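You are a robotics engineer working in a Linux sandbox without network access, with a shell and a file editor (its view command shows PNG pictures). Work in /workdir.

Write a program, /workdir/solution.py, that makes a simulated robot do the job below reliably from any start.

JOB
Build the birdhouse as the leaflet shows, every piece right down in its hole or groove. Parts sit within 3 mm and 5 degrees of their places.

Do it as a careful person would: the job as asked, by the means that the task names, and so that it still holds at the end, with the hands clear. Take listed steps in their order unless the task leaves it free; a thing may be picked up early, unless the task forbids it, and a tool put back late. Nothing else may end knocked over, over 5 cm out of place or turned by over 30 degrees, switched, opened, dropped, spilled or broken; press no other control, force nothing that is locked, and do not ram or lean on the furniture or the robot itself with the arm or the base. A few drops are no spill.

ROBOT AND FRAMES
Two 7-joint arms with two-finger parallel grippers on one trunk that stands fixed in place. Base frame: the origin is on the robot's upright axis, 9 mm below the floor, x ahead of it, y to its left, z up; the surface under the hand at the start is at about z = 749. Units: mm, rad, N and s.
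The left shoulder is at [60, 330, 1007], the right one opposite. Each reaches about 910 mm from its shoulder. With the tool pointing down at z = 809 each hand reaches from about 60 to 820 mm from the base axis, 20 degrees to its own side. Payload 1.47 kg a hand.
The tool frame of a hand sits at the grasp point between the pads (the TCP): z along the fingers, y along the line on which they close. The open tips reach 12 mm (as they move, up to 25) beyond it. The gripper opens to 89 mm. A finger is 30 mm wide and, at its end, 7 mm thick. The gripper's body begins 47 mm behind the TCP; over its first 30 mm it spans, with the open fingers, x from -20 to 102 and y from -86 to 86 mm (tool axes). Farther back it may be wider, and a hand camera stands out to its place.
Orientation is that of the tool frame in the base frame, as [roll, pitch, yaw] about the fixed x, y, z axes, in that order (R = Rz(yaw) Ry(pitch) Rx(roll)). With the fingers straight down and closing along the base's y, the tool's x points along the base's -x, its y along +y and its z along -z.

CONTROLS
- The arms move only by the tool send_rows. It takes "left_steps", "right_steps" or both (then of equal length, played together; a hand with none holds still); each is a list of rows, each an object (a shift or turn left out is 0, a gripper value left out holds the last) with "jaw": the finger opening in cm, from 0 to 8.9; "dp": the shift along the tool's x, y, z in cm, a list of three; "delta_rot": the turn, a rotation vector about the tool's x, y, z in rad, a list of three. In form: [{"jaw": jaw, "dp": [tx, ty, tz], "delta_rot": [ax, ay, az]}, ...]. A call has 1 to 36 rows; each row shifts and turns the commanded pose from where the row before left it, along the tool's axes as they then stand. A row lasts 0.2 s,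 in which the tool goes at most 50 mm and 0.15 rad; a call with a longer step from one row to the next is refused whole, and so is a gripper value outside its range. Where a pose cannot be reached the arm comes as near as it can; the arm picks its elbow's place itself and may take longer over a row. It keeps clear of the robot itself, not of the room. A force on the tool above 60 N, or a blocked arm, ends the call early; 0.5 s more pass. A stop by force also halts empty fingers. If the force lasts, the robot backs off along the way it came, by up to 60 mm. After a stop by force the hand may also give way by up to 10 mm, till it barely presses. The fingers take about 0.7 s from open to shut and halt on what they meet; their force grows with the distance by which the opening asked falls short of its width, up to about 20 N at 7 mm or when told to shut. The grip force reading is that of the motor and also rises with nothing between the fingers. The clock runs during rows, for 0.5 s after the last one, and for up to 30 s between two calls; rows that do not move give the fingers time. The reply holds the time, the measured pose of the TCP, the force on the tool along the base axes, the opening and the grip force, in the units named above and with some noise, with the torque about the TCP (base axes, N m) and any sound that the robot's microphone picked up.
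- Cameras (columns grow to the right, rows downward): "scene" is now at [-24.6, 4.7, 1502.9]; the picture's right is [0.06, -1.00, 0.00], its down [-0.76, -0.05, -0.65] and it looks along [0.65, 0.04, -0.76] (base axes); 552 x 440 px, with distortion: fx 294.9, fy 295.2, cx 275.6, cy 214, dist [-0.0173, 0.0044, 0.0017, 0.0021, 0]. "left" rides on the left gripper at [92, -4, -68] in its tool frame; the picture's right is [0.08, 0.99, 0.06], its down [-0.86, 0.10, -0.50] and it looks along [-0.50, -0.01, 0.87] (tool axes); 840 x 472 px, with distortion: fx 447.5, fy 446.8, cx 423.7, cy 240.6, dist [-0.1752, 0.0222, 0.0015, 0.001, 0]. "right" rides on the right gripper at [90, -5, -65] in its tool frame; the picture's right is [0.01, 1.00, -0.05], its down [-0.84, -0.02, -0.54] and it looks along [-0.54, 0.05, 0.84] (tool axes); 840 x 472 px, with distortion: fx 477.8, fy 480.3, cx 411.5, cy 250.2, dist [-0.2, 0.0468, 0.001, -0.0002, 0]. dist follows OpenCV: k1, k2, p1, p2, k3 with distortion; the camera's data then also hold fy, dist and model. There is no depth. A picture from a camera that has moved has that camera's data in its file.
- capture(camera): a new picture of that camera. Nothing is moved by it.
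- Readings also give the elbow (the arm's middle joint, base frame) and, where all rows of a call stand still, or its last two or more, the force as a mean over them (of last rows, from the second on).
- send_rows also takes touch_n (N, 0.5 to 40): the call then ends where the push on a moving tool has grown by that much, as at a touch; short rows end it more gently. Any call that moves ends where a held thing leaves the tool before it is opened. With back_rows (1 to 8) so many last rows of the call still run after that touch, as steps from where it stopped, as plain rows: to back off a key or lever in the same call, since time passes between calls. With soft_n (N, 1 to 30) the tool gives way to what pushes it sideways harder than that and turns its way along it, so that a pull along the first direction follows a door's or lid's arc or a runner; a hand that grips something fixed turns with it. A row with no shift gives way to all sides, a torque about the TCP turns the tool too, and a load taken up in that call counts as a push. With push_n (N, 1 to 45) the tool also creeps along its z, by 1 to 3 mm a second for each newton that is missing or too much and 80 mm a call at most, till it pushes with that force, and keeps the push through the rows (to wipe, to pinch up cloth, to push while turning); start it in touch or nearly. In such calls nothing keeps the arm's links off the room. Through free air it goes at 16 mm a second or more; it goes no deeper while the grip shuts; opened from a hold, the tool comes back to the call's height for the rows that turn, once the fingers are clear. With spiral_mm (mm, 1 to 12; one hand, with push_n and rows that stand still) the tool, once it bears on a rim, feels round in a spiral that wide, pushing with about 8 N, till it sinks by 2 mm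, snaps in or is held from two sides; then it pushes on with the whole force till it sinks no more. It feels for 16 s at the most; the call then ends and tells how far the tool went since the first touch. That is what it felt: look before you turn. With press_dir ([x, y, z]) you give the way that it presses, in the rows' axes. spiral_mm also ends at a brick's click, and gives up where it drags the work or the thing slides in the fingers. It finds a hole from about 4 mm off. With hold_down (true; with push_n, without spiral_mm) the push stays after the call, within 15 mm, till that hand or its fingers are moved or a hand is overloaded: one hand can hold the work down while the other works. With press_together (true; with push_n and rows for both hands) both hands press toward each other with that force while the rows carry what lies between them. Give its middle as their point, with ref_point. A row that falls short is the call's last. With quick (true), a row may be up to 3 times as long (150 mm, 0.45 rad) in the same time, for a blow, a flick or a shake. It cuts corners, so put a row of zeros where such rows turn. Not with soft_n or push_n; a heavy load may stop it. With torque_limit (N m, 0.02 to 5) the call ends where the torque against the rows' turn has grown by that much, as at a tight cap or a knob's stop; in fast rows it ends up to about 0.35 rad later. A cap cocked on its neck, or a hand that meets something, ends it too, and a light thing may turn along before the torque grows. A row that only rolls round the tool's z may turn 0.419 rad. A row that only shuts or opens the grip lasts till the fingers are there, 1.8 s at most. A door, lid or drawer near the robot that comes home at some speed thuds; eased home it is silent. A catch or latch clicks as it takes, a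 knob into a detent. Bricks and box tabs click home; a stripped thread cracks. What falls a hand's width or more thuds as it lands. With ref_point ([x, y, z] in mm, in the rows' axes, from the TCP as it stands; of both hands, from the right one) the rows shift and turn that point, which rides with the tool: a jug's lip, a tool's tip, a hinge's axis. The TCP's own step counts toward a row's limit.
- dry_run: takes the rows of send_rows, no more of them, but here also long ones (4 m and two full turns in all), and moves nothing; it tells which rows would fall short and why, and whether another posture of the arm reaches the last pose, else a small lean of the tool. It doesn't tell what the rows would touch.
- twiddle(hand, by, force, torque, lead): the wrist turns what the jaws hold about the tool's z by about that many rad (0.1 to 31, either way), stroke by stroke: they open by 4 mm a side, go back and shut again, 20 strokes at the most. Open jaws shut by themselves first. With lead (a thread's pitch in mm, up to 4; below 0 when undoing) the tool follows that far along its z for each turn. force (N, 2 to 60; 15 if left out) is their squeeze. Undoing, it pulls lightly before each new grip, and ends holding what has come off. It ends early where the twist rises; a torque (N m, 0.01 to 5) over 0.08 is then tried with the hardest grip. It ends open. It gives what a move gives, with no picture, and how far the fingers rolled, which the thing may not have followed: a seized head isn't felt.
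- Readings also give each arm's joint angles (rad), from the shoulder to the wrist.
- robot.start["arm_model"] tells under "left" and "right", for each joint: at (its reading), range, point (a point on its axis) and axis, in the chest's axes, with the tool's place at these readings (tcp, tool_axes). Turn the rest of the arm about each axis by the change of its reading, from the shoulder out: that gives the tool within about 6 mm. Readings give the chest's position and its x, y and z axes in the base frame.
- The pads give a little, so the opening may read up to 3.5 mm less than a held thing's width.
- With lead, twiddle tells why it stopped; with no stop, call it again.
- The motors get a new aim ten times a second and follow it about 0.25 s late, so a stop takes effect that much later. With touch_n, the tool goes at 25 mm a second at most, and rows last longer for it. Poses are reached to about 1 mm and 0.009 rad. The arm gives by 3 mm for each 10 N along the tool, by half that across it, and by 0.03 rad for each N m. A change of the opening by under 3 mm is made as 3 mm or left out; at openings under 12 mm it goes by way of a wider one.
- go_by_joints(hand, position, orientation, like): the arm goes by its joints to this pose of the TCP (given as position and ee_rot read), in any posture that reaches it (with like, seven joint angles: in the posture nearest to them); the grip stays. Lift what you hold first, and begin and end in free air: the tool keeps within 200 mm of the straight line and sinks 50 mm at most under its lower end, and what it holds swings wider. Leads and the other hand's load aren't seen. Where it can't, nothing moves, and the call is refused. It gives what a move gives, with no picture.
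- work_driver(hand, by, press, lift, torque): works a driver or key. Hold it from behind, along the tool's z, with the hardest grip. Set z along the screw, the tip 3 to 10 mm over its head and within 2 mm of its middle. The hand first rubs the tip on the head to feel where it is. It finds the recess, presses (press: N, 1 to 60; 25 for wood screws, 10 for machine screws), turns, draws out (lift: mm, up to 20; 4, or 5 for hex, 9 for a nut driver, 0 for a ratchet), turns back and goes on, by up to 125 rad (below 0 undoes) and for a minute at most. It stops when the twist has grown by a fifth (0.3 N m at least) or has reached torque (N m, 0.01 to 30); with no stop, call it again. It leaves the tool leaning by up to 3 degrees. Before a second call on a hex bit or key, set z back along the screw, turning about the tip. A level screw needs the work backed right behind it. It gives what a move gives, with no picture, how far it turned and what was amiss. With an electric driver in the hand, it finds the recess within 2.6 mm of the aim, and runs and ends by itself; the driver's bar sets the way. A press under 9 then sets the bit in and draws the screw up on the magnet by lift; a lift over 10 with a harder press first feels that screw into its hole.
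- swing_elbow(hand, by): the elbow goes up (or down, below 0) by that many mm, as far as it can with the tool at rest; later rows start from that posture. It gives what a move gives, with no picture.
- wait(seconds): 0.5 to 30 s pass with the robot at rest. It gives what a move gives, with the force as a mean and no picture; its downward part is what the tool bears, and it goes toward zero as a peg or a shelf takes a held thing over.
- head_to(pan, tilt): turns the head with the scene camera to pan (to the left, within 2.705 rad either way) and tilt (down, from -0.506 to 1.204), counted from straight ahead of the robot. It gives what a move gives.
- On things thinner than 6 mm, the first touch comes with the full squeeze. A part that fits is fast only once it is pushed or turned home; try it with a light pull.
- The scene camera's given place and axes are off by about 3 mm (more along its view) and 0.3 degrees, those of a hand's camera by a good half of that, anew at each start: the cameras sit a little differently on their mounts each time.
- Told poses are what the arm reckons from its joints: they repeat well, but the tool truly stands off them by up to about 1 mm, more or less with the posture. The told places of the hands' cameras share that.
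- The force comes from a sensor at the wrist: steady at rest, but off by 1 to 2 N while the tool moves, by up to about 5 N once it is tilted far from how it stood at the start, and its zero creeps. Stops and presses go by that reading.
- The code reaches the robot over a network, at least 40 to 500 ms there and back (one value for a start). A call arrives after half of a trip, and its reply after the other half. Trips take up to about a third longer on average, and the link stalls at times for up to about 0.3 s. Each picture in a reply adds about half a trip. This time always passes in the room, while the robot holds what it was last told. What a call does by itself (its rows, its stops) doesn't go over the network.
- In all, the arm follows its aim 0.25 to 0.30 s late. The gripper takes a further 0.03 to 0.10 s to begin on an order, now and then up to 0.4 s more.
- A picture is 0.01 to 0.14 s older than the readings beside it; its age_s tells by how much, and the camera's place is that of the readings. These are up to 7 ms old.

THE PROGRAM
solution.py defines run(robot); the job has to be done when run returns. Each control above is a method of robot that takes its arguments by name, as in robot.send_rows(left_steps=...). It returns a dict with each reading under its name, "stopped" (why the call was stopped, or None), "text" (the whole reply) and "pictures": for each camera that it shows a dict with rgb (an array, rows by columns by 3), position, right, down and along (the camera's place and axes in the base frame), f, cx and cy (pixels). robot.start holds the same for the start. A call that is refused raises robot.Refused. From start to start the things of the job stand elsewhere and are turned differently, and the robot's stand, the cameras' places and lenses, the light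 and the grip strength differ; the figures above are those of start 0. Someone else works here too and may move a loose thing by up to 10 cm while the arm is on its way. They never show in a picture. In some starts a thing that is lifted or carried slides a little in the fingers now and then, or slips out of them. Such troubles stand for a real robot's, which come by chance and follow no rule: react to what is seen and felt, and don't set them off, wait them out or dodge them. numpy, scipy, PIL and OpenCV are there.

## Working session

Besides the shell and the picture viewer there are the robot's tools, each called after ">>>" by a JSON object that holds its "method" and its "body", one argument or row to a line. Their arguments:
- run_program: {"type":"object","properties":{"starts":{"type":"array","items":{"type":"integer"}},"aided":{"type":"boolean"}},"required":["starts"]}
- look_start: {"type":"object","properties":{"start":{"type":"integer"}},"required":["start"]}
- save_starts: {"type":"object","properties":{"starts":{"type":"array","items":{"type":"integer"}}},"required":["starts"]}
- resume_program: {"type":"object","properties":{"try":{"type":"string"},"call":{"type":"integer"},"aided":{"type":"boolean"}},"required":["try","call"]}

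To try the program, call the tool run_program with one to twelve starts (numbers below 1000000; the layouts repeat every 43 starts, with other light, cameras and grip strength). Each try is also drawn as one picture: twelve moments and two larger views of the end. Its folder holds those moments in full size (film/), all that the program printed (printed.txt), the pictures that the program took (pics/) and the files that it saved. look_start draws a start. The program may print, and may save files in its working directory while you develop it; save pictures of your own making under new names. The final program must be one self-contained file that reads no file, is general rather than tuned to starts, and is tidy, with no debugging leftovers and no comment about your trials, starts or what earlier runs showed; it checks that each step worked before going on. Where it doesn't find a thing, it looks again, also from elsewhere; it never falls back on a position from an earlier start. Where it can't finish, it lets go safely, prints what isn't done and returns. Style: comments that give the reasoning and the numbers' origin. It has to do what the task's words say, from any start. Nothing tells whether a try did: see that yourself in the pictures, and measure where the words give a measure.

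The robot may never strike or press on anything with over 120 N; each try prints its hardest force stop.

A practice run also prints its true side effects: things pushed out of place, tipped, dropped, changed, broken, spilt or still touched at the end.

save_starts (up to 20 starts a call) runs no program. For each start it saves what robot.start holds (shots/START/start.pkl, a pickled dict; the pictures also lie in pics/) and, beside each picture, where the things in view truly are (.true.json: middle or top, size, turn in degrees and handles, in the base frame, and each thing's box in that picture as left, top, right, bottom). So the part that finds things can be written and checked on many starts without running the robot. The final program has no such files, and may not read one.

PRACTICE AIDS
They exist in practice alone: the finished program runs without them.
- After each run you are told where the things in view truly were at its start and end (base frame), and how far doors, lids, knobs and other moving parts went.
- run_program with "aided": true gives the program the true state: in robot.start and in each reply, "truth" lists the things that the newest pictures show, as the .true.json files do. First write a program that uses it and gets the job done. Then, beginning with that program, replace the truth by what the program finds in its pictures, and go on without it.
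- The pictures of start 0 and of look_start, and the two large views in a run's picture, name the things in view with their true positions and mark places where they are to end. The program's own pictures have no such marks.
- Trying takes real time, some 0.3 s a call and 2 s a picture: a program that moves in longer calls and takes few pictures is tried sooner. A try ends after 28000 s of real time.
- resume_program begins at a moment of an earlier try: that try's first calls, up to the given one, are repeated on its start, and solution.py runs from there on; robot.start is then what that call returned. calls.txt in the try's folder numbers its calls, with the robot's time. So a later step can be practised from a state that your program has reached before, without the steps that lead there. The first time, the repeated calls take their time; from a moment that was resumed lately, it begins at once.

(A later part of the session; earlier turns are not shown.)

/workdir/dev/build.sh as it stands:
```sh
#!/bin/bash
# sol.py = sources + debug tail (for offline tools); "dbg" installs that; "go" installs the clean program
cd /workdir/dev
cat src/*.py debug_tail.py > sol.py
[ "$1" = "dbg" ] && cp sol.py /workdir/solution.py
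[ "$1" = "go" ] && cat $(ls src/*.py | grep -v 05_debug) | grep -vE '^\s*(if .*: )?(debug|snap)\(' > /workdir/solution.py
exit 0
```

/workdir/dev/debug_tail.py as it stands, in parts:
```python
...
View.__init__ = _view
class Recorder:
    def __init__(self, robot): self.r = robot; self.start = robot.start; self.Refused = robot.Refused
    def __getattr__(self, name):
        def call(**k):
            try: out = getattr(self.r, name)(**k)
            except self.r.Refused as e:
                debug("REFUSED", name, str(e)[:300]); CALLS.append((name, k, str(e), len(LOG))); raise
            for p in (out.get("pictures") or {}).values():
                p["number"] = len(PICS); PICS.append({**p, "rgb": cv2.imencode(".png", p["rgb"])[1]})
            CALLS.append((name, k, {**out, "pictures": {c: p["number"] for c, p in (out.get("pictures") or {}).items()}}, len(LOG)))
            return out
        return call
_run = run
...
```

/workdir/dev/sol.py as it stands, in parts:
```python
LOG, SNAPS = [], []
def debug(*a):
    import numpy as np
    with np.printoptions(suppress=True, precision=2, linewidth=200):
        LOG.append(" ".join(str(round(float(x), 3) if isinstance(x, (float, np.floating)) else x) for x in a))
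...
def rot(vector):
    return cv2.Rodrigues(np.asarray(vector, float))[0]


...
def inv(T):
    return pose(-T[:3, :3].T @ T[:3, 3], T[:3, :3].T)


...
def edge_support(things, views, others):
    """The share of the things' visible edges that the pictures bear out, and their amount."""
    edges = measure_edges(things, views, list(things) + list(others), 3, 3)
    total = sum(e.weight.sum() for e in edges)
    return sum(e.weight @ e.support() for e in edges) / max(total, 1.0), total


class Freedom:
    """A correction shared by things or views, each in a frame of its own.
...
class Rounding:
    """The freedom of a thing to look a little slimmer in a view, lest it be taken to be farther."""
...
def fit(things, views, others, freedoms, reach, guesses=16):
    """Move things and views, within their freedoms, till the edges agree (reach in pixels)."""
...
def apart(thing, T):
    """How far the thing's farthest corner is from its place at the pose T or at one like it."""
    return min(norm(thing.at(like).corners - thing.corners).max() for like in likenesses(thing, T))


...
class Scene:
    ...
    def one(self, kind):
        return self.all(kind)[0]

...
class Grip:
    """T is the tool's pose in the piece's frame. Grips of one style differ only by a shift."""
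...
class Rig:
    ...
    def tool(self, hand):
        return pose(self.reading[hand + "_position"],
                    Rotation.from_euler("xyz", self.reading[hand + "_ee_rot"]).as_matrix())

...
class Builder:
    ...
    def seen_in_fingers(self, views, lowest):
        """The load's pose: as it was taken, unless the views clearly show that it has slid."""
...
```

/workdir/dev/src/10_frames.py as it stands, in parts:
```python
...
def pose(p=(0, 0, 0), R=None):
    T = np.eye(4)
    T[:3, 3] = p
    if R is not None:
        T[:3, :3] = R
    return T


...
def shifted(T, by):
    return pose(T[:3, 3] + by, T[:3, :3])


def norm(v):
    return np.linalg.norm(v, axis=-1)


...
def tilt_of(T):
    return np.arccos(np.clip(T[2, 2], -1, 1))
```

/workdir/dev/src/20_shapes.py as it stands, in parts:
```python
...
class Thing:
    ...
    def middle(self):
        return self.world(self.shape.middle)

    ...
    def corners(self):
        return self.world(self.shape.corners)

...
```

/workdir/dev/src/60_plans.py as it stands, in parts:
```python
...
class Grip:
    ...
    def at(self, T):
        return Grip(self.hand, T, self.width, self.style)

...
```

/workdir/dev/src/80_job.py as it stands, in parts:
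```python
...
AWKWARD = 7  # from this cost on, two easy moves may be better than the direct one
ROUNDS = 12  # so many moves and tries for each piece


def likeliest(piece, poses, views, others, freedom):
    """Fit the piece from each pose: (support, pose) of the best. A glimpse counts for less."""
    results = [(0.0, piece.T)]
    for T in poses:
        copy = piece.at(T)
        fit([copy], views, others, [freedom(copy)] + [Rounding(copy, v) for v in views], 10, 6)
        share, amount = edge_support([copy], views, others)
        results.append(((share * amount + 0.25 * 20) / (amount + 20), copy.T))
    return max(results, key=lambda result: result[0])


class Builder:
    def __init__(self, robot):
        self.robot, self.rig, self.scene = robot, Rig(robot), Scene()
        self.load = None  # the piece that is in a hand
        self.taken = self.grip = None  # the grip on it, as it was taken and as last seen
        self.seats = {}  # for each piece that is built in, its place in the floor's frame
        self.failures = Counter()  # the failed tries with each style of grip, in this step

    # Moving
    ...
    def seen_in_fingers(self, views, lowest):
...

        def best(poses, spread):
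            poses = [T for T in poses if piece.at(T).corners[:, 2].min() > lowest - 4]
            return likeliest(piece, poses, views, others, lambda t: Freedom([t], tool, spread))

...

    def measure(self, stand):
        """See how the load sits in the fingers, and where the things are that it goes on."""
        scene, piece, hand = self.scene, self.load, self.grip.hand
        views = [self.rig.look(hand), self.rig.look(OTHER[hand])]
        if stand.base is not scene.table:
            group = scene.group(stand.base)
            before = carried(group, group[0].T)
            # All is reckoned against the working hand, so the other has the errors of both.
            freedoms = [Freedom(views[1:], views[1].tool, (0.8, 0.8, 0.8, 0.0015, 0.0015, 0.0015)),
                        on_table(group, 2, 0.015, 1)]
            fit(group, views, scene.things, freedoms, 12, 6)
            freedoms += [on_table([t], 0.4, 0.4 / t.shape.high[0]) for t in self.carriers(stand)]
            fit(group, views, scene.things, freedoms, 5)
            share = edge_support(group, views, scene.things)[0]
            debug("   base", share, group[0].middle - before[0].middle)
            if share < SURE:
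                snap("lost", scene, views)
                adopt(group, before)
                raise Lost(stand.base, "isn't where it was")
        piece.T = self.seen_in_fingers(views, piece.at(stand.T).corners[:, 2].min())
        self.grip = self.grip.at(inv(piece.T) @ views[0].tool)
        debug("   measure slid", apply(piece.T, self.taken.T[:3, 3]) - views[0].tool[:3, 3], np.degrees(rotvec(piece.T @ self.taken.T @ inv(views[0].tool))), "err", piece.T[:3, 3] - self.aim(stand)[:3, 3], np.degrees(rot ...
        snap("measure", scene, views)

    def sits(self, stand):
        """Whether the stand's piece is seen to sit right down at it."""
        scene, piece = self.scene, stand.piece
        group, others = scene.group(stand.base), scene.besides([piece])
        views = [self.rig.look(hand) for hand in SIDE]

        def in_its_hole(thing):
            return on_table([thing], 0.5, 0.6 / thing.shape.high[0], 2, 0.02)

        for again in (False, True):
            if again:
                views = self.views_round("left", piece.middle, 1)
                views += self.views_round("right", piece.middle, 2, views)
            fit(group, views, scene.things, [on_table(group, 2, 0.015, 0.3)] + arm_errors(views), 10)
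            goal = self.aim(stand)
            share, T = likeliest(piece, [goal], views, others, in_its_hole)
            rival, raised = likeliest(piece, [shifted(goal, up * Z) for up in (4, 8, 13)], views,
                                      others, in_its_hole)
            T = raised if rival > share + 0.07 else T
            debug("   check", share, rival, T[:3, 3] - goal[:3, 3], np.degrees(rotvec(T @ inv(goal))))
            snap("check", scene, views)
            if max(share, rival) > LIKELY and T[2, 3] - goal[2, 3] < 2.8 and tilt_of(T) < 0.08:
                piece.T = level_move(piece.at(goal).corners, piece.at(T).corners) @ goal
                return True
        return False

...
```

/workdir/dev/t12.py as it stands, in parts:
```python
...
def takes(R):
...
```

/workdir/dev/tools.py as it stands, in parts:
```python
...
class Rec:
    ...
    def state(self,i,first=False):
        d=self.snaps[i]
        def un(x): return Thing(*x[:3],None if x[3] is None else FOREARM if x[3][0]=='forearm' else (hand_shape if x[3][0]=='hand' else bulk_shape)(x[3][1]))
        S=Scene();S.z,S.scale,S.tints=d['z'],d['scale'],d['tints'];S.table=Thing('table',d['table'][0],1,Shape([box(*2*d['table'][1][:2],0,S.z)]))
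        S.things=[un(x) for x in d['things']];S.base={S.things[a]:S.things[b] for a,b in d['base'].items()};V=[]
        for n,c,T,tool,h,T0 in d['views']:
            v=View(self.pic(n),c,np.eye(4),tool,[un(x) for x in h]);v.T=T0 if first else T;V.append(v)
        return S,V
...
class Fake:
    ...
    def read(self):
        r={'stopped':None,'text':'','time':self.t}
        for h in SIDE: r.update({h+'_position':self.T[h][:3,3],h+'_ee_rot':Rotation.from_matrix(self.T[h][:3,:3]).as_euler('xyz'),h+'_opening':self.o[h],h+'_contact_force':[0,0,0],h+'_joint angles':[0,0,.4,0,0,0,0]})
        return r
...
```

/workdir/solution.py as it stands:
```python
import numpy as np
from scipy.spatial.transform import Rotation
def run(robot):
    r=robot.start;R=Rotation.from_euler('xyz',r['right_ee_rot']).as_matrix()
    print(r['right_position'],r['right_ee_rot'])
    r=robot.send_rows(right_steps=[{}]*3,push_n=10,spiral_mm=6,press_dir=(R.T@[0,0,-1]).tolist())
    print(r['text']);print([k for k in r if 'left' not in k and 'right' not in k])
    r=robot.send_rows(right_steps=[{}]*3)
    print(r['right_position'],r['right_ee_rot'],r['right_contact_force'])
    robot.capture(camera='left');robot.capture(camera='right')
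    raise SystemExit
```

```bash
                debug("   FELT", error(), rig.reading["stopped"])
                push_down()
            if error()[2] < DOWN:
                return
            debug("   MISSED")
        lower(sink + 10, 6)
        raise Trouble(f"the {piece.kind} doesn't go in")

    def leave(self, hand, opening):
        """Let go, and draw the fingers straight up."""
        self.load = None
        self.rig.jaws(hand, max(13, opening))  # under 12 mm, the jaws would go by way of more
        self.move(hand, [within_reach(hand, shifted(self.rig.tool(hand), up * Z))
                         for up in (20, 40, 60, 90)], 20)

    # Building

    def destination(self, scene, piece, place):
        floor = scene.one("floor")
        return leaving(scene, piece, floor, floor.seat(*place), STEPS[piece.kind][0] * scene.scale)

    def choose(self, pieces, target):
        """The next move. A piece that is still held goes to the target, or else is set aside."""
        if self.load:
            options = [] if self.failures[self.grip.style] else [target.best(self.grip)]
            if not options or not options[0][1]:
                options = [station.best(self.grip) for station in parkings(self.scene, self.load)]
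            cost, stand = min(options, key=lambda option: option[0], default=(np.inf, None))
            return Plan(cost, self.grip, None, stand)
        source = taking(self.scene, pieces)
        plan = direct(source, target, self.failures)
        if plan.cost > AWKWARD:
            other = detour(source, target, self.failures)
            return other if other.cost < plan.cost else plan
        return plan

    def carry_out(self, plan):
        _, grip, source, target = plan
        debug(" plan", plan.cost, grip.style, "to", target.base.kind, target.T[:3, 3], "play", source and source.play, "t", self.rig.reading["time"])
        try:
            self.post_observer(grip, target, source)
            if source:
                self.take(grip, source)
            self.insert(target)
        except Trouble as trouble:
            self.failures[grip.style] += not isinstance(trouble, Lost)
            raise
        if target.base.kind.endswith("rack"):
            self.scene.base[self.load] = target.base
        self.leave(grip.hand, self.rig.opening(grip.hand) + target.play)

    def clear_ahead(self, kind):
        """Move a loose piece now if, when its turn comes, the house would bar the way to it."""
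        scene, piece = self.scene, self.scene.one(kind)
        before = list(STEPS)[:list(STEPS).index(kind)]
        house = [Thing(name, scene.one("floor").seat(*place), scene.scale)
                 for name in before for place in STEPS[name][1]]
        later = scene.with_things([t for t in scene.things if t.kind not in before] + house)
        source = taking(later, [piece])
        cost = next(cheapest(grips(kind, piece.scale), lambda g: source.best(g)[0]), NO_PLAN)[0]
        if cost > 3.5:
            target = self.destination(later, piece, STEPS[kind][1][0])
            plan = detour(taking(scene, [piece]), target, self.failures)
            debug("clear ahead", kind, cost, plan.cost)
            if plan.cost < direct(source, target, self.failures).cost + 1:
                self.carry_out(plan)

    def put_in(self, kind, place):
        """One round at building a piece in: a move, or the sight of it in its place (True)."""
        scene, goal = self.scene, self.scene.one("floor").seat(*place)
        loose = sorted((t for t in scene.all(kind) if t not in self.seats),
                       key=lambda t: (t in scene.base, apart(t, goal)))
        piece = loose[0]
        target = self.destination(scene, piece, place)
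        if not self.load and apart(piece, goal) < 10:
            stand = min(target.stands, key=lambda stand: norm(rotvec(inv(stand.T) @ piece.T)))
            if self.sits(stand):
                self.seats[piece], scene.base[piece] = stand.seat, stand.base
                return True
            self.find_again(piece, goal)
        plan = self.choose(loose if piece in scene.base else [piece], target)
        if not plan.target:
            raise Stuck(f"no hand can bring the {kind} to its place")
        self.carry_out(plan)
        return False

    def persist(self, action, goal):
        """Repeat the action till it tells that it is done, and look for what gets lost."""
        lost = None
        self.failures.clear()
        for _ in range(ROUNDS):
            try:
                if lost:
                    self.find_again(lost, self.scene.one("floor").seat(*goal))
                    lost = None
                if action():
                    return
            except Trouble as trouble:
                debug("   TROUBLE", trouble)
                print(f"{trouble}; trying again")
                lost = trouble.thing if isinstance(trouble, Lost) else lost
        raise Stuck("too many tries have failed")

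    def build(self):
        self.survey()
        for kind in ("perch", "chimney"):
            self.persist(lambda: self.clear_ahead(kind) or True, STEPS[kind][1][0])
        for kind, (_, places) in STEPS.items():
            for place in places:
                debug(kind, place[:2])
                self.persist(lambda: self.put_in(kind, place), place)
        debug("DONE")

    def withdraw(self):
        """Put down what is held, and take the hands clear."""
        if self.load:
            hand = self.grip.hand
            tool = self.rig.tool(hand)
            self.rig.move(hand, [shifted(tool, (self.scene.z - tool[2, 3]) * Z)], 5, touch_n=TOUCH)
            self.leave(hand, self.rig.opening(hand) + OPEN_TO_LEAVE)
        for hand in SIDE:
            self.travel(hand, home(hand))

    def undone(self):
        return [kind for kind, (_, places) in STEPS.items()
                if sum(t.kind == kind for t in self.seats) < len(places)]


def run(robot):
    builder = Builder(robot)
    try:
        builder.build()
        print("The birdhouse is built.")
    except (Stuck, Trouble, robot.Refused) as reason:
        debug("GAVE UP", reason)
        print(f"Stopped, as {reason}. Not built in: {', '.join(builder.undone())}.")
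    with contextlib.suppress(Trouble, robot.Refused):
        builder.withdraw()
E
./build.sh
cat > t10.py <<'E'
from tools import *
import sys
class B(Builder):
    def __init__(s,n):
        s.scene=true_scene(n);s.load=None;s.seats={};s.failures=Counter();s.out=[]
    def sits(s,st): return True
    def survey(s): pass
    def carry_out(s,p):
        pc=p.source.piece;b=p.target.base.kind
        if p.cost>2.5 or b!='floor': s.out.append('%s%s%.1f(%d,%.2f%s)%s'%(pc.kind[:2],p.grip.hand[0].upper(),p.cost,p.grip.width,p.grip.style[2],'' if p.source.play==14 else ',p%d'%p.source.play,'' if b=='floor' else '>>'+b.upper()+'%s%.1f'%(p.target.T[:2,3].astype(int),tilt_of(p.target.T))))
        pc.T=p.target.T;s.scene.base.pop(pc,None)
        if 'rack' in b: s.scene.base[pc]=p.target.base
if __name__=='__main__':
  for n in (map(int,sys.argv[2:]) if sys.argv[2:] else range(int(sys.argv[1]),43,2)):
    b=B(n);t=time.time()
    try: b.build()
    except Stuck as e: b.out.append('STUCK '+str(e))
    print(n,'%.0fs'%(time.time()-t),' '.join(b.out),flush=True)
E
(timeout 570 python t10.py 0 > /tmp/o0 2>&1 & timeout 570 python t10.py 1 > /tmp/o1 2>&1; wait); sort -n /tmp/o0 /tmp/o1
```

```text
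                         ~~~~~~~~~~~^^^^^^^^^^^^^
                         ~~~~~~~~~~~^^^^^^^^^^^^^
                        ~~~~~~~~~~~~~~~~~~~~~~~~~~~~~~~~~~~~~~~~~~~~~~~~~~~~~~^^^^^^^^^^^^^^^^^^^^
                        ~~~~~~~~~~~~~~~~~~~~~~~~~~~~~~~~~~~~~~~~~~~~~~~~~~~~~~^^^^^^^^^^^^^^^^^^^^
         ~~~~~~~^^
         ~~~~~~~^^
       ~~~~~~^^
       ~~~~~~^^
    if action():
    if action():
    other = detour(source, target, self.failures)
    other = detour(source, target, self.failures)
    plan = self.choose(loose if piece in scene.base else [piece], target)
    plan = self.choose(loose if piece in scene.base else [piece], target)
    rests = rests[:1] + sorted(rests[1:], key=lambda T: piece.at(T).middle[2])[:piece.radius < 90]
    rests = rests[:1] + sorted(rests[1:], key=lambda T: piece.at(T).middle[2])[:piece.radius < 90]
    self.persist(lambda: self.put_in(kind, place), place)
    self.persist(lambda: self.put_in(kind, place), place)
    self.persist(lambda: self.put_in(kind, place), place)
    self.persist(lambda: self.put_in(kind, place), place)
    stations = parkings(source.scene, piece)
    stations = parkings(source.scene, piece)
    try: b.build()
    try: b.build()
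    ~~~~~~~~~~~~^^^^^^^^^^^^^^^^^^^^^^^^^^^^^^^^^^^^^^^^^
    ~~~~~~~~~~~~^^^^^^^^^^^^^^^^^^^^^^^^^^^^^^^^^^^^^^^^^
  File "/workdir/dev/sol.py", line 1327, in parkings
  File "/workdir/dev/sol.py", line 1327, in parkings
  File "/workdir/dev/sol.py", line 1359, in detour
  File "/workdir/dev/sol.py", line 1359, in detour
  File "/workdir/dev/sol.py", line 1981, in choose
  File "/workdir/dev/sol.py", line 1981, in choose
  File "/workdir/dev/sol.py", line 2029, in put_in
  File "/workdir/dev/sol.py", line 2029, in put_in
  File "/workdir/dev/sol.py", line 2044, in persist
  File "/workdir/dev/sol.py", line 2044, in persist
  File "/workdir/dev/sol.py", line 2059, in <lambda>
  File "/workdir/dev/sol.py", line 2059, in <lambda>
  File "/workdir/dev/sol.py", line 2059, in build
  File "/workdir/dev/sol.py", line 2059, in build
  File "/workdir/dev/t10.py", line 16, in <module>
  File "/workdir/dev/t10.py", line 16, in <module>
0 9s plL2.9(5,0.50) feR2.5(57,0.00)
Traceback (most recent call last):
Traceback (most recent call last):
TypeError: slice indices must be integers or None or have an __index__ method
TypeError: slice indices must be integers or None or have an __index__ method
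1 6s 
2 7s 
3 10s feL3.6(61,0.50) feL3.6(61,0.50)
5 7s feR3.0(56,0.00)
7 9s feR3.4(8,-0.30)
9 9s feR3.0(8,0.50) feR3.0(8,-0.50)
11 5s 
13 6s 
15 6s 
```

```bash
cd /workdir/dev; python - <<'E'
p='src/60_plans.py';s=open(p).read()
s=s.replace('''    rests = rests[:1] + sorted(rests[1:], key=lambda T: piece.at(T).middle[2])[:piece.radius < 90]
''','''    lying = min(rests, key=lambda T: piece.at(T).middle[2])
    rests = rests[:1] + [lying] * int(tilt_of(piece.T) > 0.3 and tilt_of(lying) > 1)
''')
open(p,'w').write(s)
E
./build.sh; (timeout 570 python t10.py 0 > /tmp/o0 2>&1 & timeout 570 python t10.py 1 > /tmp/o1 2>&1; wait); cat /tmp/o0 /tmp/o1 | grep -v '^  ' | sort -n
```

```text
0 8s plL2.9(5,0.50) feR2.5(57,0.00)
1 6s 
2 7s 
3 10s feL3.6(61,0.50) feL3.6(61,0.50)
4 15s feR4.5(58,0.65) feL6.1(58,0.50)>>TABLE[420   0]0.0
5 7s feR3.0(56,0.00)
6 21s feL4.0(8,0.00)>>TABLE[400   0]0.0
7 9s feR3.4(8,-0.30)
8 11s chL1.6(26,0.30)>>POST RACK[684 349]0.0 feL3.1(8,0.50)
9 9s feR3.0(8,0.50) feR3.0(8,-0.50)
10 9s feL2.7(63,-0.15) feL2.8(63,0.00)
11 5s 
12 5s 
13 6s 
14 7s feL2.6(56,0.00)
15 6s 
16 8s 
17 12s peR2.0(27,0.30)>>POST RACK[ 587 -130]0.0 feL3.9(7,-0.50)
18 6s 
19 9s feL2.8(62,-0.15) feR2.8(62,0.00) chR9.9(27,1.90)>>TABLE[ 399 -131]1.5 chR4.0(27,1.05)
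20 5s 
21 8s feR2.5(57,0.00)
22 11s feL3.4(7,-0.50) feL3.5(7,0.50)
23 11s feL3.2(58,-0.15) feL3.3(7,0.50)
24 7s feR3.3(58,-0.15) feR2.7(58,0.00)
25 10s feL2.7(59,0.00) feL3.1(7,0.50)
26 6s 
27 7s feR2.5(55,0.00) feR2.6(55,0.00)
28 8s plR2.6(5,0.50) feR2.6(56,0.00) feR2.5(56,0.00)
29 10s wiL2.8(5,0.00,p28) doL3.0(5,0.00,p28) feR2.7(56,0.00) feR2.6(56,0.00)
30 9s chR12.7(23,-1.90)>>TABLE[392 -99]1.5 wiR3.5(6,0.30,p28) doR2.9(6,0.00,p28) chL3.9(27,1.05)
31 5s feR2.7(60,0.00)
32 7s wiL3.3(6,0.00,p28) wiL4.3(6,0.30,p28)
33 11s chR12.6(23,-1.57)>>TABLE[391 -99]1.5 feR2.7(63,0.00) chL4.0(27,1.05)
34 9s wiR3.0(5,0.00,p28) wiR3.4(5,0.15,p28) feL2.6(56,0.00) feL4.7(56,0.15)
35 8s feR3.5(64,0.00)
36 9s feR2.7(57,0.00) feR2.6(57,0.00)
37 5s wiL5.5(6,0.80)
38 7s feL3.6(59,0.30)
39 7s 
40 6s 
41 7s 
42 6s feR2.9(56,0.00)
```

```bash
cd /workdir/dev; cat > t15.py <<'E'
from t12 import *
import sys
rng=np.random.default_rng(1)
st=collections.defaultdict(list)
for s in map(int,sys.argv[2:]):
    R=Rec(s,sys.argv[1]);cnt=Counter()
    for n,grip,js in takes(R):
        for j in js[:3]:
            S,V=R.state(j);p=S.things[n];tool=V[0].tool;true=tool@inv(grip);k=p.kind.split()[-1];cnt[k]+=1
            if k in('post','wall') and cnt[k]%2: continue
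            for d,sw in((0,0),(rng.uniform(4,22 if k in('post','wall') else 12),rng.normal()*.05)):
                b=Builder.__new__(Builder);b.scene=S;b.load=p;p.T=tool@pose(R=rot(sw*Y))@inv(tool)@shifted(true,d*Z);b.taken=Grip('left',inv(p.T)@tool,0,0);t=time.time()
                T=b.seen_in_fingers(V,0);e=T[:3,3]-true[:3,3];st[k,d>0].append(np.r_[np.abs(e),time.time()-t])
                if norm(e)>2.6: print(s,j,p.kind,'%.1f %.2f'%(d,sw),e,LOG[-1])
for k,v in st.items(): print(k,len(v),np.median(v,0))
E
(python t15.py 012 0 1 2 > /tmp/o0 2>&1 & python t15.py 012 3 5 9 > /tmp/o1 2>&1; wait); cat /tmp/o0 /tmp/o1; cat t11.py
```

```text
0 53 perch 0.0 0.00 [ 0.2  -0.04  9.63]    in fingers 0.281 0.369 SLID
0 53 perch 5.3 0.01 [0.15 0.   9.62]    in fingers 0.205 0.367 SLID
1 40 window wall 0.0 0.00 [ -0.59   0.27 -12.98]    in fingers 0.466 0.761 SLID
1 40 window wall 18.8 0.04 [ -0.59   0.25 -12.95]    in fingers 0.378 0.762 SLID
1 53 perch 7.8 -0.02 [ 0.08 -3.41  0.97]    in fingers 0.208 0.615 SLID
2 35 window wall 20.5 -0.07 [0.63 2.52 1.25]    in fingers 0.219 0.721 SLID
2 53 perch 6.5 0.02 [-0.04  2.11 -1.74]    in fingers 0.265 0.535 SLID
('post', False) 18 [0.31 0.38 0.42 0.27]
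('post', True) 18 [0.29 0.35 0.75 0.27]
('wall', False) 18 [0.5  0.4  0.3  0.24]
('wall', True) 18 [0.45 0.53 0.42 0.24]
('perch', False) 9 [0.39 0.62 0.53 0.23]
('perch', True) 9 [0.21 1.26 0.97 0.23]
3 47 door wall 12.7 0.05 [-0.02  3.71  3.77]    in fingers 0.248 0.585 SLID
5 9 post 5.1 0.01 [0.06 0.33 2.61]    in fingers 0.656 0.665 
5 23 post 17.6 -0.03 [-0.27 -0.91 -7.29]    in fingers 0.531 0.69 SLID
9 11 post 5.5 -0.05 [-0.7  -0.01 -5.26]    in fingers 0.501 0.584 SLID
('post', False) 18 [0.4  0.17 0.33 0.25]
('post', True) 18 [0.28 0.18 0.86 0.24]
('wall', False) 13 [0.21 0.3  0.48 0.24]
('wall', True) 13 [0.25 0.34 0.54 0.24]
('perch', False) 6 [0.43 0.16 0.28 0.21]
('perch', True) 6 [0.47 0.19 0.58 0.21]
('fence', False) 9 [0.2  0.29 0.18 0.26]
('fence', True) 9 [0.29 0.78 0.48 0.27]
('ceiling', False) 3 [0.39 0.36 0.45 0.42]
('ceiling', True) 3 [0.45 0.45 0.5  0.42]
('roof', False) 3 [0.91 0.27 1.33 0.53]
('roof', True) 3 [0.91 0.28 1.35 0.51]
('chimney', False) 3 [0.17 0.1  0.56 0.21]
('chimney', True) 3 [0.27 0.08 0.91 0.2 ]
from tools import *
import sys,cProfile,pstats
Scene.track=lambda *a:True
Builder.check=lambda *a:True
Builder.measure=lambda *a:True
r=Fake(int(sys.argv[1]))
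try: cProfile.run('sol._run(r)','prof')
finally: print('\n'.join(l for l in LOG if l.split()[0] not in('error','down','seen','grip')),r.t)
pstats.Stats('prof').sort_stats('cumtime').print_stats('route|vantages|cheapest|find_missing|calibrate|build|gap')
```

```bash
cd /workdir/dev; python - <<'E'
p='src/80_job.py';s=open(p).read()
a=s.index('def likeliest');b=s.index('class Builder')
s=s[:a]+'''def likeliest(piece, poses, views, others, freedom, expected):
    """Fit the piece from each pose: (support, pose) of the best. Where little of it is in sight,
    the support tends to that of a right pose if these are expected, else to that of a wrong one."""
    results = [(0.0, piece.T)]
    for T in poses:
        copy = piece.at(T)
        fit([copy], views, others, [freedom(copy)] + [Rounding(copy, v) for v in views], 10, 6)
        share, amount = edge_support([copy], views, others)
        results.append((np.average([share, 0.55 if expected else 0.25], weights=[amount, 20]),
                        copy.T))
    return max(results, key=lambda result: result[0])


'''+s[b:]
a=s.index('        def best(poses, spread):');b=s.index('    def measure(self, stand)')
s=s[:a]+'''        def best(poses, expected):
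            # Flat pads leave it free only to shift in their plane and to swing about their normal.
            shift, swing = (0.8, 0.02) if expected else (2, 0.05)
            spread = (shift, 0.5, shift, 0.008, swing, 0.01)
            poses = [T for T in poses if piece.at(T).corners[:, 2].min() > lowest - 4]
            return likeliest(piece, poses, views, others, lambda t: Freedom([t], tool, spread),
                             expected)

        def slid(downs, swings):
            return [shifted(tool @ pose(R=rot(swing * Y)) @ inv(self.taken.T), -down * Z)
                    for down in downs for swing in swings]

        as_taken = tool @ inv(self.taken.T)
        kept = best([as_taken] + [piece.T] * int(apart(piece, as_taken) > 4), True)
        moved = best(slid(range(-14, 40, 4), [0]), False)
        if max(kept[0], moved[0]) < 0.5:
            swings = (0.12, -0.12, 0.25, -0.25, 0.4, -0.4)
            moved = best(slid(range(0, 32, 6), swings) + [moved[1]], False)
        debug("   in fingers", kept[0], moved[0], "SLID" * int(moved[0] > kept[0] + CLEARLY))
        return moved[1] if moved[0] > kept[0] + CLEARLY else kept[1]

'''+s[b:]
s=s.replace('''ROUNDS = 12''','''CLEARLY = 0.04  # more support than fits of one and the same pose differ by
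ROUNDS = 12''')
s=s.replace("others, in_its_hole)\n            rival","others, in_its_hole, True)\n            rival").replace('''                                      others, in_its_hole)
            T = raised if rival > share + 0.07 else T''','''                                      others, in_its_hole, False)
            T = raised if rival > share + CLEARLY else T''')
s=s.replace("lowest - 4]","lowest - 7]")
open(p,'w').write(s)
p='debug_tail.py';s=open(p).read()
s=s.replace('''            for p in (out.get("pictures") or {}).values():''','''            if name == "capture" and out.get("truth"): _truth(out["truth"])
            if "sound" in out.get("text", "") or "thud" in out.get("text", ""): debug("   HEARD", [l for l in out["text"].split("\\n") if "sound" in l or "thud" in l])
            for p in (out.get("pictures") or {}).values():''')
s=s.replace('''class Recorder:''','''_LAST = {}
def _truth(things):
    for t in things:
        if any(w in t["name"] for w in ("floor", "block", "leaflet")):
            c = np.array(t["centre"]); o = _LAST.setdefault(t["name"], c)
            if norm(c - o) > 4: debug("   TRUTH MOVED", t["name"], c - o); _LAST[t["name"]] = c
class Recorder:''')
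open(p,'w').write(s)
E
cat > t11.py <<'E'
from tools import *
import sys
Scene.track=lambda *a:True
Builder.sits=lambda *a:True
Builder.measure=lambda *a:True
Rig.borne=lambda *a:0
r=Fake(int(sys.argv[1]));t=time.time()
try: sol._run(r)
finally: print('\n'.join(l for l in LOG if l.split()[0] not in('error','down','seen','grip','found','plan')),r.t,time.time()-t)
E
./build.sh dbg; (python t11.py 3 > /tmp/o0 2>&1 & python t11.py 30 > /tmp/o1 2>&1; wait); cat /tmp/o0 /tmp/o1
```

```text
   unwound [0.  0.  0.4 0.  0.  0.  0. ] [0.  0.  0.4 0.  0.  0.  0. ]
   unwound [0.  0.  0.4 0.  0.  0.  0. ] [0.  0.  0.4 0.  0.  0.  0. ]
   unwound [0.  0.  0.4 0.  0.  0.  0. ] [0.  0.  0.4 0.  0.  0.  0. ]
   unwound [0.  0.  0.4 0.  0.  0.  0. ] [0.  0.  0.4 0.  0.  0.  0. ]
   unwound [0.  0.  0.4 0.  0.  0.  0. ] [0.  0.  0.4 0.  0.  0.  0. ]
   unwound [0.  0.  0.4 0.  0.  0.  0. ] [0.  0.  0.4 0.  0.  0.  0. ]
   unwound [0.  0.  0.4 0.  0.  0.  0. ] [0.  0.  0.4 0.  0.  0.  0. ]
   unwound [0.  0.  0.4 0.  0.  0.  0. ] [0.  0.  0.4 0.  0.  0.  0. ]
   unwound [0.  0.  0.4 0.  0.  0.  0. ] [0.  0.  0.4 0.  0.  0.  0. ]
   unwound [0.  0.  0.4 0.  0.  0.  0. ] [0.  0.  0.4 0.  0.  0.  0. ]
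   unwound [0.  0.  0.4 0.  0.  0.  0. ] [0.  0.  0.4 0.  0.  0.  0. ]
   unwound [0.  0.  0.4 0.  0.  0.  0. ] [0.  0.  0.4 0.  0.  0.  0. ]
   unwound [0.  0.  0.4 0.  0.  0.  0. ] [0.  0.  0.4 0.  0.  0.  0. ]
   unwound [0.  0.  0.4 0.  0.  0.  0. ] [0.  0.  0.4 0.  0.  0.  0. ]
   unwound [0.  0.  0.4 0.  0.  0.  0. ] [0.  0.  0.4 0.  0.  0.  0. ]
   unwound [0.  0.  0.4 0.  0.  0.  0. ] [0.  0.  0.4 0.  0.  0.  0. ]
   unwound [0.  0.  0.4 0.  0.  0.  0. ] [0.  0.  0.4 0.  0.  0.  0. ]
   unwound [0.  0.  0.4 0.  0.  0.  0. ] [0.  0.  0.4 0.  0.  0.  0. ] #0
post (55, 81)
   unwound [0.  0.  0.4 0.  0.  0.  0. ] [0.  0.  0.4 0.  0.  0.  0. ]
   unwound [0.  0.  0.4 0.  0.  0.  0. ] [0.  0.  0.4 0.  0.  0.  0. ]
   unwound [0.  0.  0.4 0.  0.  0.  0. ] [0.  0.  0.4 0.  0.  0.  0. ] 115.60000000000078 36.68100333213806
Traceback (most recent call last):
  File "/workdir/dev/t11.py", line 8, in <module>
    try: sol._run(r)
         ~~~~~~~~^^^
  File "/workdir/dev/sol.py", line 2087, in run
    builder.build()
    ~~~~~~~~~~~~~^^
  File "/workdir/dev/sol.py", line 2066, in build
    self.persist(lambda: self.put_in(kind, place), place)
    ~~~~~~~~~~~~^^^^^^^^^^^^^^^^^^^^^^^^^^^^^^^^^^^^^^^^^
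  File "/workdir/dev/sol.py", line 2051, in persist
    if action():
       ~~~~~~^^
  File "/workdir/dev/sol.py", line 2066, in <lambda>
    self.persist(lambda: self.put_in(kind, place), place)
                         ~~~~~~~~~~~^^^^^^^^^^^^^
  File "/workdir/dev/sol.py", line 2039, in put_in
    self.carry_out(plan)
    ~~~~~~~~~~~~~~^^^^^^
  File "/workdir/dev/sol.py", line 1999, in carry_out
    self.insert(target)
    ~~~~~~~~~~~^^^^^^^^
  File "/workdir/dev/sol.py", line 1952, in insert
    push_down()
    ~~~~~~~~~^^
  File "/workdir/dev/sol.py", line 1924, in push_down
    for height, step in [(sink - 5, 1.5), (5, 4)] * (sink > 20) + [(-2.5, 1.5), (-6, 1)]:
                        ~~~~~~~~~~~~~~~~~~~~~~~~~~^~~~~~~~~~~~~
TypeError: can't multiply sequence by non-int of type 'numpy.bool'
   unwound [0.  0.  0.4 0.  0.  0.  0. ] [0.  0.  0.4 0.  0.  0.  0. ]
   unwound [0.  0.  0.4 0.  0.  0.  0. ] [0.  0.  0.4 0.  0.  0.  0. ]
   unwound [0.  0.  0.4 0.  0.  0.  0. ] [0.  0.  0.4 0.  0.  0.  0. ]
   unwound [0.  0.  0.4 0.  0.  0.  0. ] [0.  0.  0.4 0.  0.  0.  0. ]
   unwound [0.  0.  0.4 0.  0.  0.  0. ] [0.  0.  0.4 0.  0.  0.  0. ]
   unwound [0.  0.  0.4 0.  0.  0.  0. ] [0.  0.  0.4 0.  0.  0.  0. ]
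   unwound [0.  0.  0.4 0.  0.  0.  0. ] [0.  0.  0.4 0.  0.  0.  0. ]
   unwound [0.  0.  0.4 0.  0.  0.  0. ] [0.  0.  0.4 0.  0.  0.  0. ]
   unwound [0.  0.  0.4 0.  0.  0.  0. ] [0.  0.  0.4 0.  0.  0.  0. ]
   unwound [0.  0.  0.4 0.  0.  0.  0. ] [0.  0.  0.4 0.  0.  0.  0. ]
   unwound [0.  0.  0.4 0.  0.  0.  0. ] [0.  0.  0.4 0.  0.  0.  0. ]
   unwound [0.  0.  0.4 0.  0.  0.  0. ] [0.  0.  0.4 0.  0.  0.  0. ]
   unwound [0.  0.  0.4 0.  0.  0.  0. ] [0.  0.  0.4 0.  0.  0.  0. ]
   unwound [0.  0.  0.4 0.  0.  0.  0. ] [0.  0.  0.4 0.  0.  0.  0. ]
   unwound [0.  0.  0.4 0.  0.  0.  0. ] [0.  0.  0.4 0.  0.  0.  0. ]
   unwound [0.  0.  0.4 0.  0.  0.  0. ] [0.  0.  0.4 0.  0.  0.  0. ]
   unwound [0.  0.  0.4 0.  0.  0.  0. ] [0.  0.  0.4 0.  0.  0.  0. ]
   unwound [0.  0.  0.4 0.  0.  0.  0. ] [0.  0.  0.4 0.  0.  0.  0. ] #0
post (55, 81)
   unwound [0.  0.  0.4 0.  0.  0.  0. ] [0.  0.  0.4 0.  0.  0.  0. ]
   unwound [0.  0.  0.4 0.  0.  0.  0. ] [0.  0.  0.4 0.  0.  0.  0. ]
   unwound [0.  0.  0.4 0.  0.  0.  0. ] [0.  0.  0.4 0.  0.  0.  0. ] 109.00000000000071 36.93893074989319
Traceback (most recent call last):
  File "/workdir/dev/t11.py", line 8, in <module>
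    try: sol._run(r)
         ~~~~~~~~^^^
  File "/workdir/dev/sol.py", line 2087, in run
    builder.build()
    ~~~~~~~~~~~~~^^
  File "/workdir/dev/sol.py", line 2066, in build
    self.persist(lambda: self.put_in(kind, place), place)
    ~~~~~~~~~~~~^^^^^^^^^^^^^^^^^^^^^^^^^^^^^^^^^^^^^^^^^
  File "/workdir/dev/sol.py", line 2051, in persist
    if action():
       ~~~~~~^^
  File "/workdir/dev/sol.py", line 2066, in <lambda>
    self.persist(lambda: self.put_in(kind, place), place)
                         ~~~~~~~~~~~^^^^^^^^^^^^^
  File "/workdir/dev/sol.py", line 2039, in put_in
    self.carry_out(plan)
    ~~~~~~~~~~~~~~^^^^^^
  File "/workdir/dev/sol.py", line 1999, in carry_out
    self.insert(target)
    ~~~~~~~~~~~^^^^^^^^
  File "/workdir/dev/sol.py", line 1952, in insert
    push_down()
    ~~~~~~~~~^^
  File "/workdir/dev/sol.py", line 1924, in push_down
    for height, step in [(sink - 5, 1.5), (5, 4)] * (sink > 20) + [(-2.5, 1.5), (-6, 1)]:
                        ~~~~~~~~~~~~~~~~~~~~~~~~~~^~~~~~~~~~~~~
TypeError: can't multiply sequence by non-int of type 'numpy.bool'
```

```bash
cd /workdir/dev; sed -i 's/(5, 4)\] \* (sink > 20)/(5, 4)] * int(sink > 20)/' src/80_job.py; sed -i "s/'found','plan')/'found','plan','unwound')/" t11.py
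./build.sh dbg; (python t11.py 3 > /tmp/o0 2>&1 & python t11.py 30 > /tmp/o1 2>&1; wait); cat /tmp/o0 /tmp/o1 | grep -v '^  File\|^  *~\|^    ' | tr '\n' ';'
```

```text
The birdhouse is built.;post (55, 81);post (-55, 81);post (55, -29);post (-55, -29);plain wall (0, 81);window wall (55, 26);window wall (-55, 26);door wall (0, -29);perch (0, -62);fence (50, -87);fence (-50, -87);ceiling (0, 26);roof (0, 26);   no vantage;chimney (0, 26);DONE 627.8000000000033 53.434916973114014;the window wall wasn't gripped well; trying again;the window wall wasn't gripped well; trying again;the window wall wasn't gripped well; trying again;the window wall wasn't gripped well; trying again;the window wall wasn't gripped well; trying again;the window wall wasn't gripped well; trying again;the window wall wasn't gripped well; trying again;the window wall wasn't gripped well; trying again;the window wall wasn't gripped well; trying again;the window wall wasn't gripped well; trying again;the window wall wasn't gripped well; trying again;the window wall wasn't gripped well; trying again;Stopped, as too many tries have failed. Not built in: window wall, door wall, perch, fence, ceiling, roof, chimney.;post (55, 81);post (-55, 81);post (55, -29);post (-55, -29);plain wall (0, 81);window wall (55, 26);window wall (-55, 26);   TROUBLE the window wall wasn't gripped well;   FIND AGAIN window wall [ 795.06 -278.21  813.12];   TROUBLE the window wall wasn't gripped well;   FIND AGAIN window wall [ 795.06 -278.21  813.12];   TROUBLE the window wall wasn't gripped well;   FIND AGAIN window wall [ 795.06 -278.21  813.12];   route lacks 4.952;   TROUBLE the window wall wasn't gripped well;   FIND AGAIN window wall [ 795.06 -278.21  813.12];   TROUBLE the window wall wasn't gripped well;   FIND AGAIN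 window wall [ 795.06 -278.21  813.12];   TROUBLE the window wall wasn't gripped well;   FIND AGAIN window wall [ 795.06 -278.21  813.12];   TROUBLE the window wall wasn't gripped well;   FIND AGAIN window wall [ 795.06 -278.21  813.12];   TROUBLE the window wall wasn't gripped well;   FIND AGAIN window wall [ 795.06 -278.21  813.12];   TROUBLE the window wall wasn't gripped well;   FIND AGAIN window wall [ 795.06 -278.21  813.12];   TROUBLE the window wall wasn't gripped well;   FIND AGAIN window wall [ 795.06 -278.21  813.12];   TROUBLE the window wall wasn't gripped well;   FIND AGAIN window wall [ 795.06 -278.21  813.12];   TROUBLE the window wall wasn't gripped well;GAVE UP too many tries have failed 1150.0000000000857 65.24665260314941;
```

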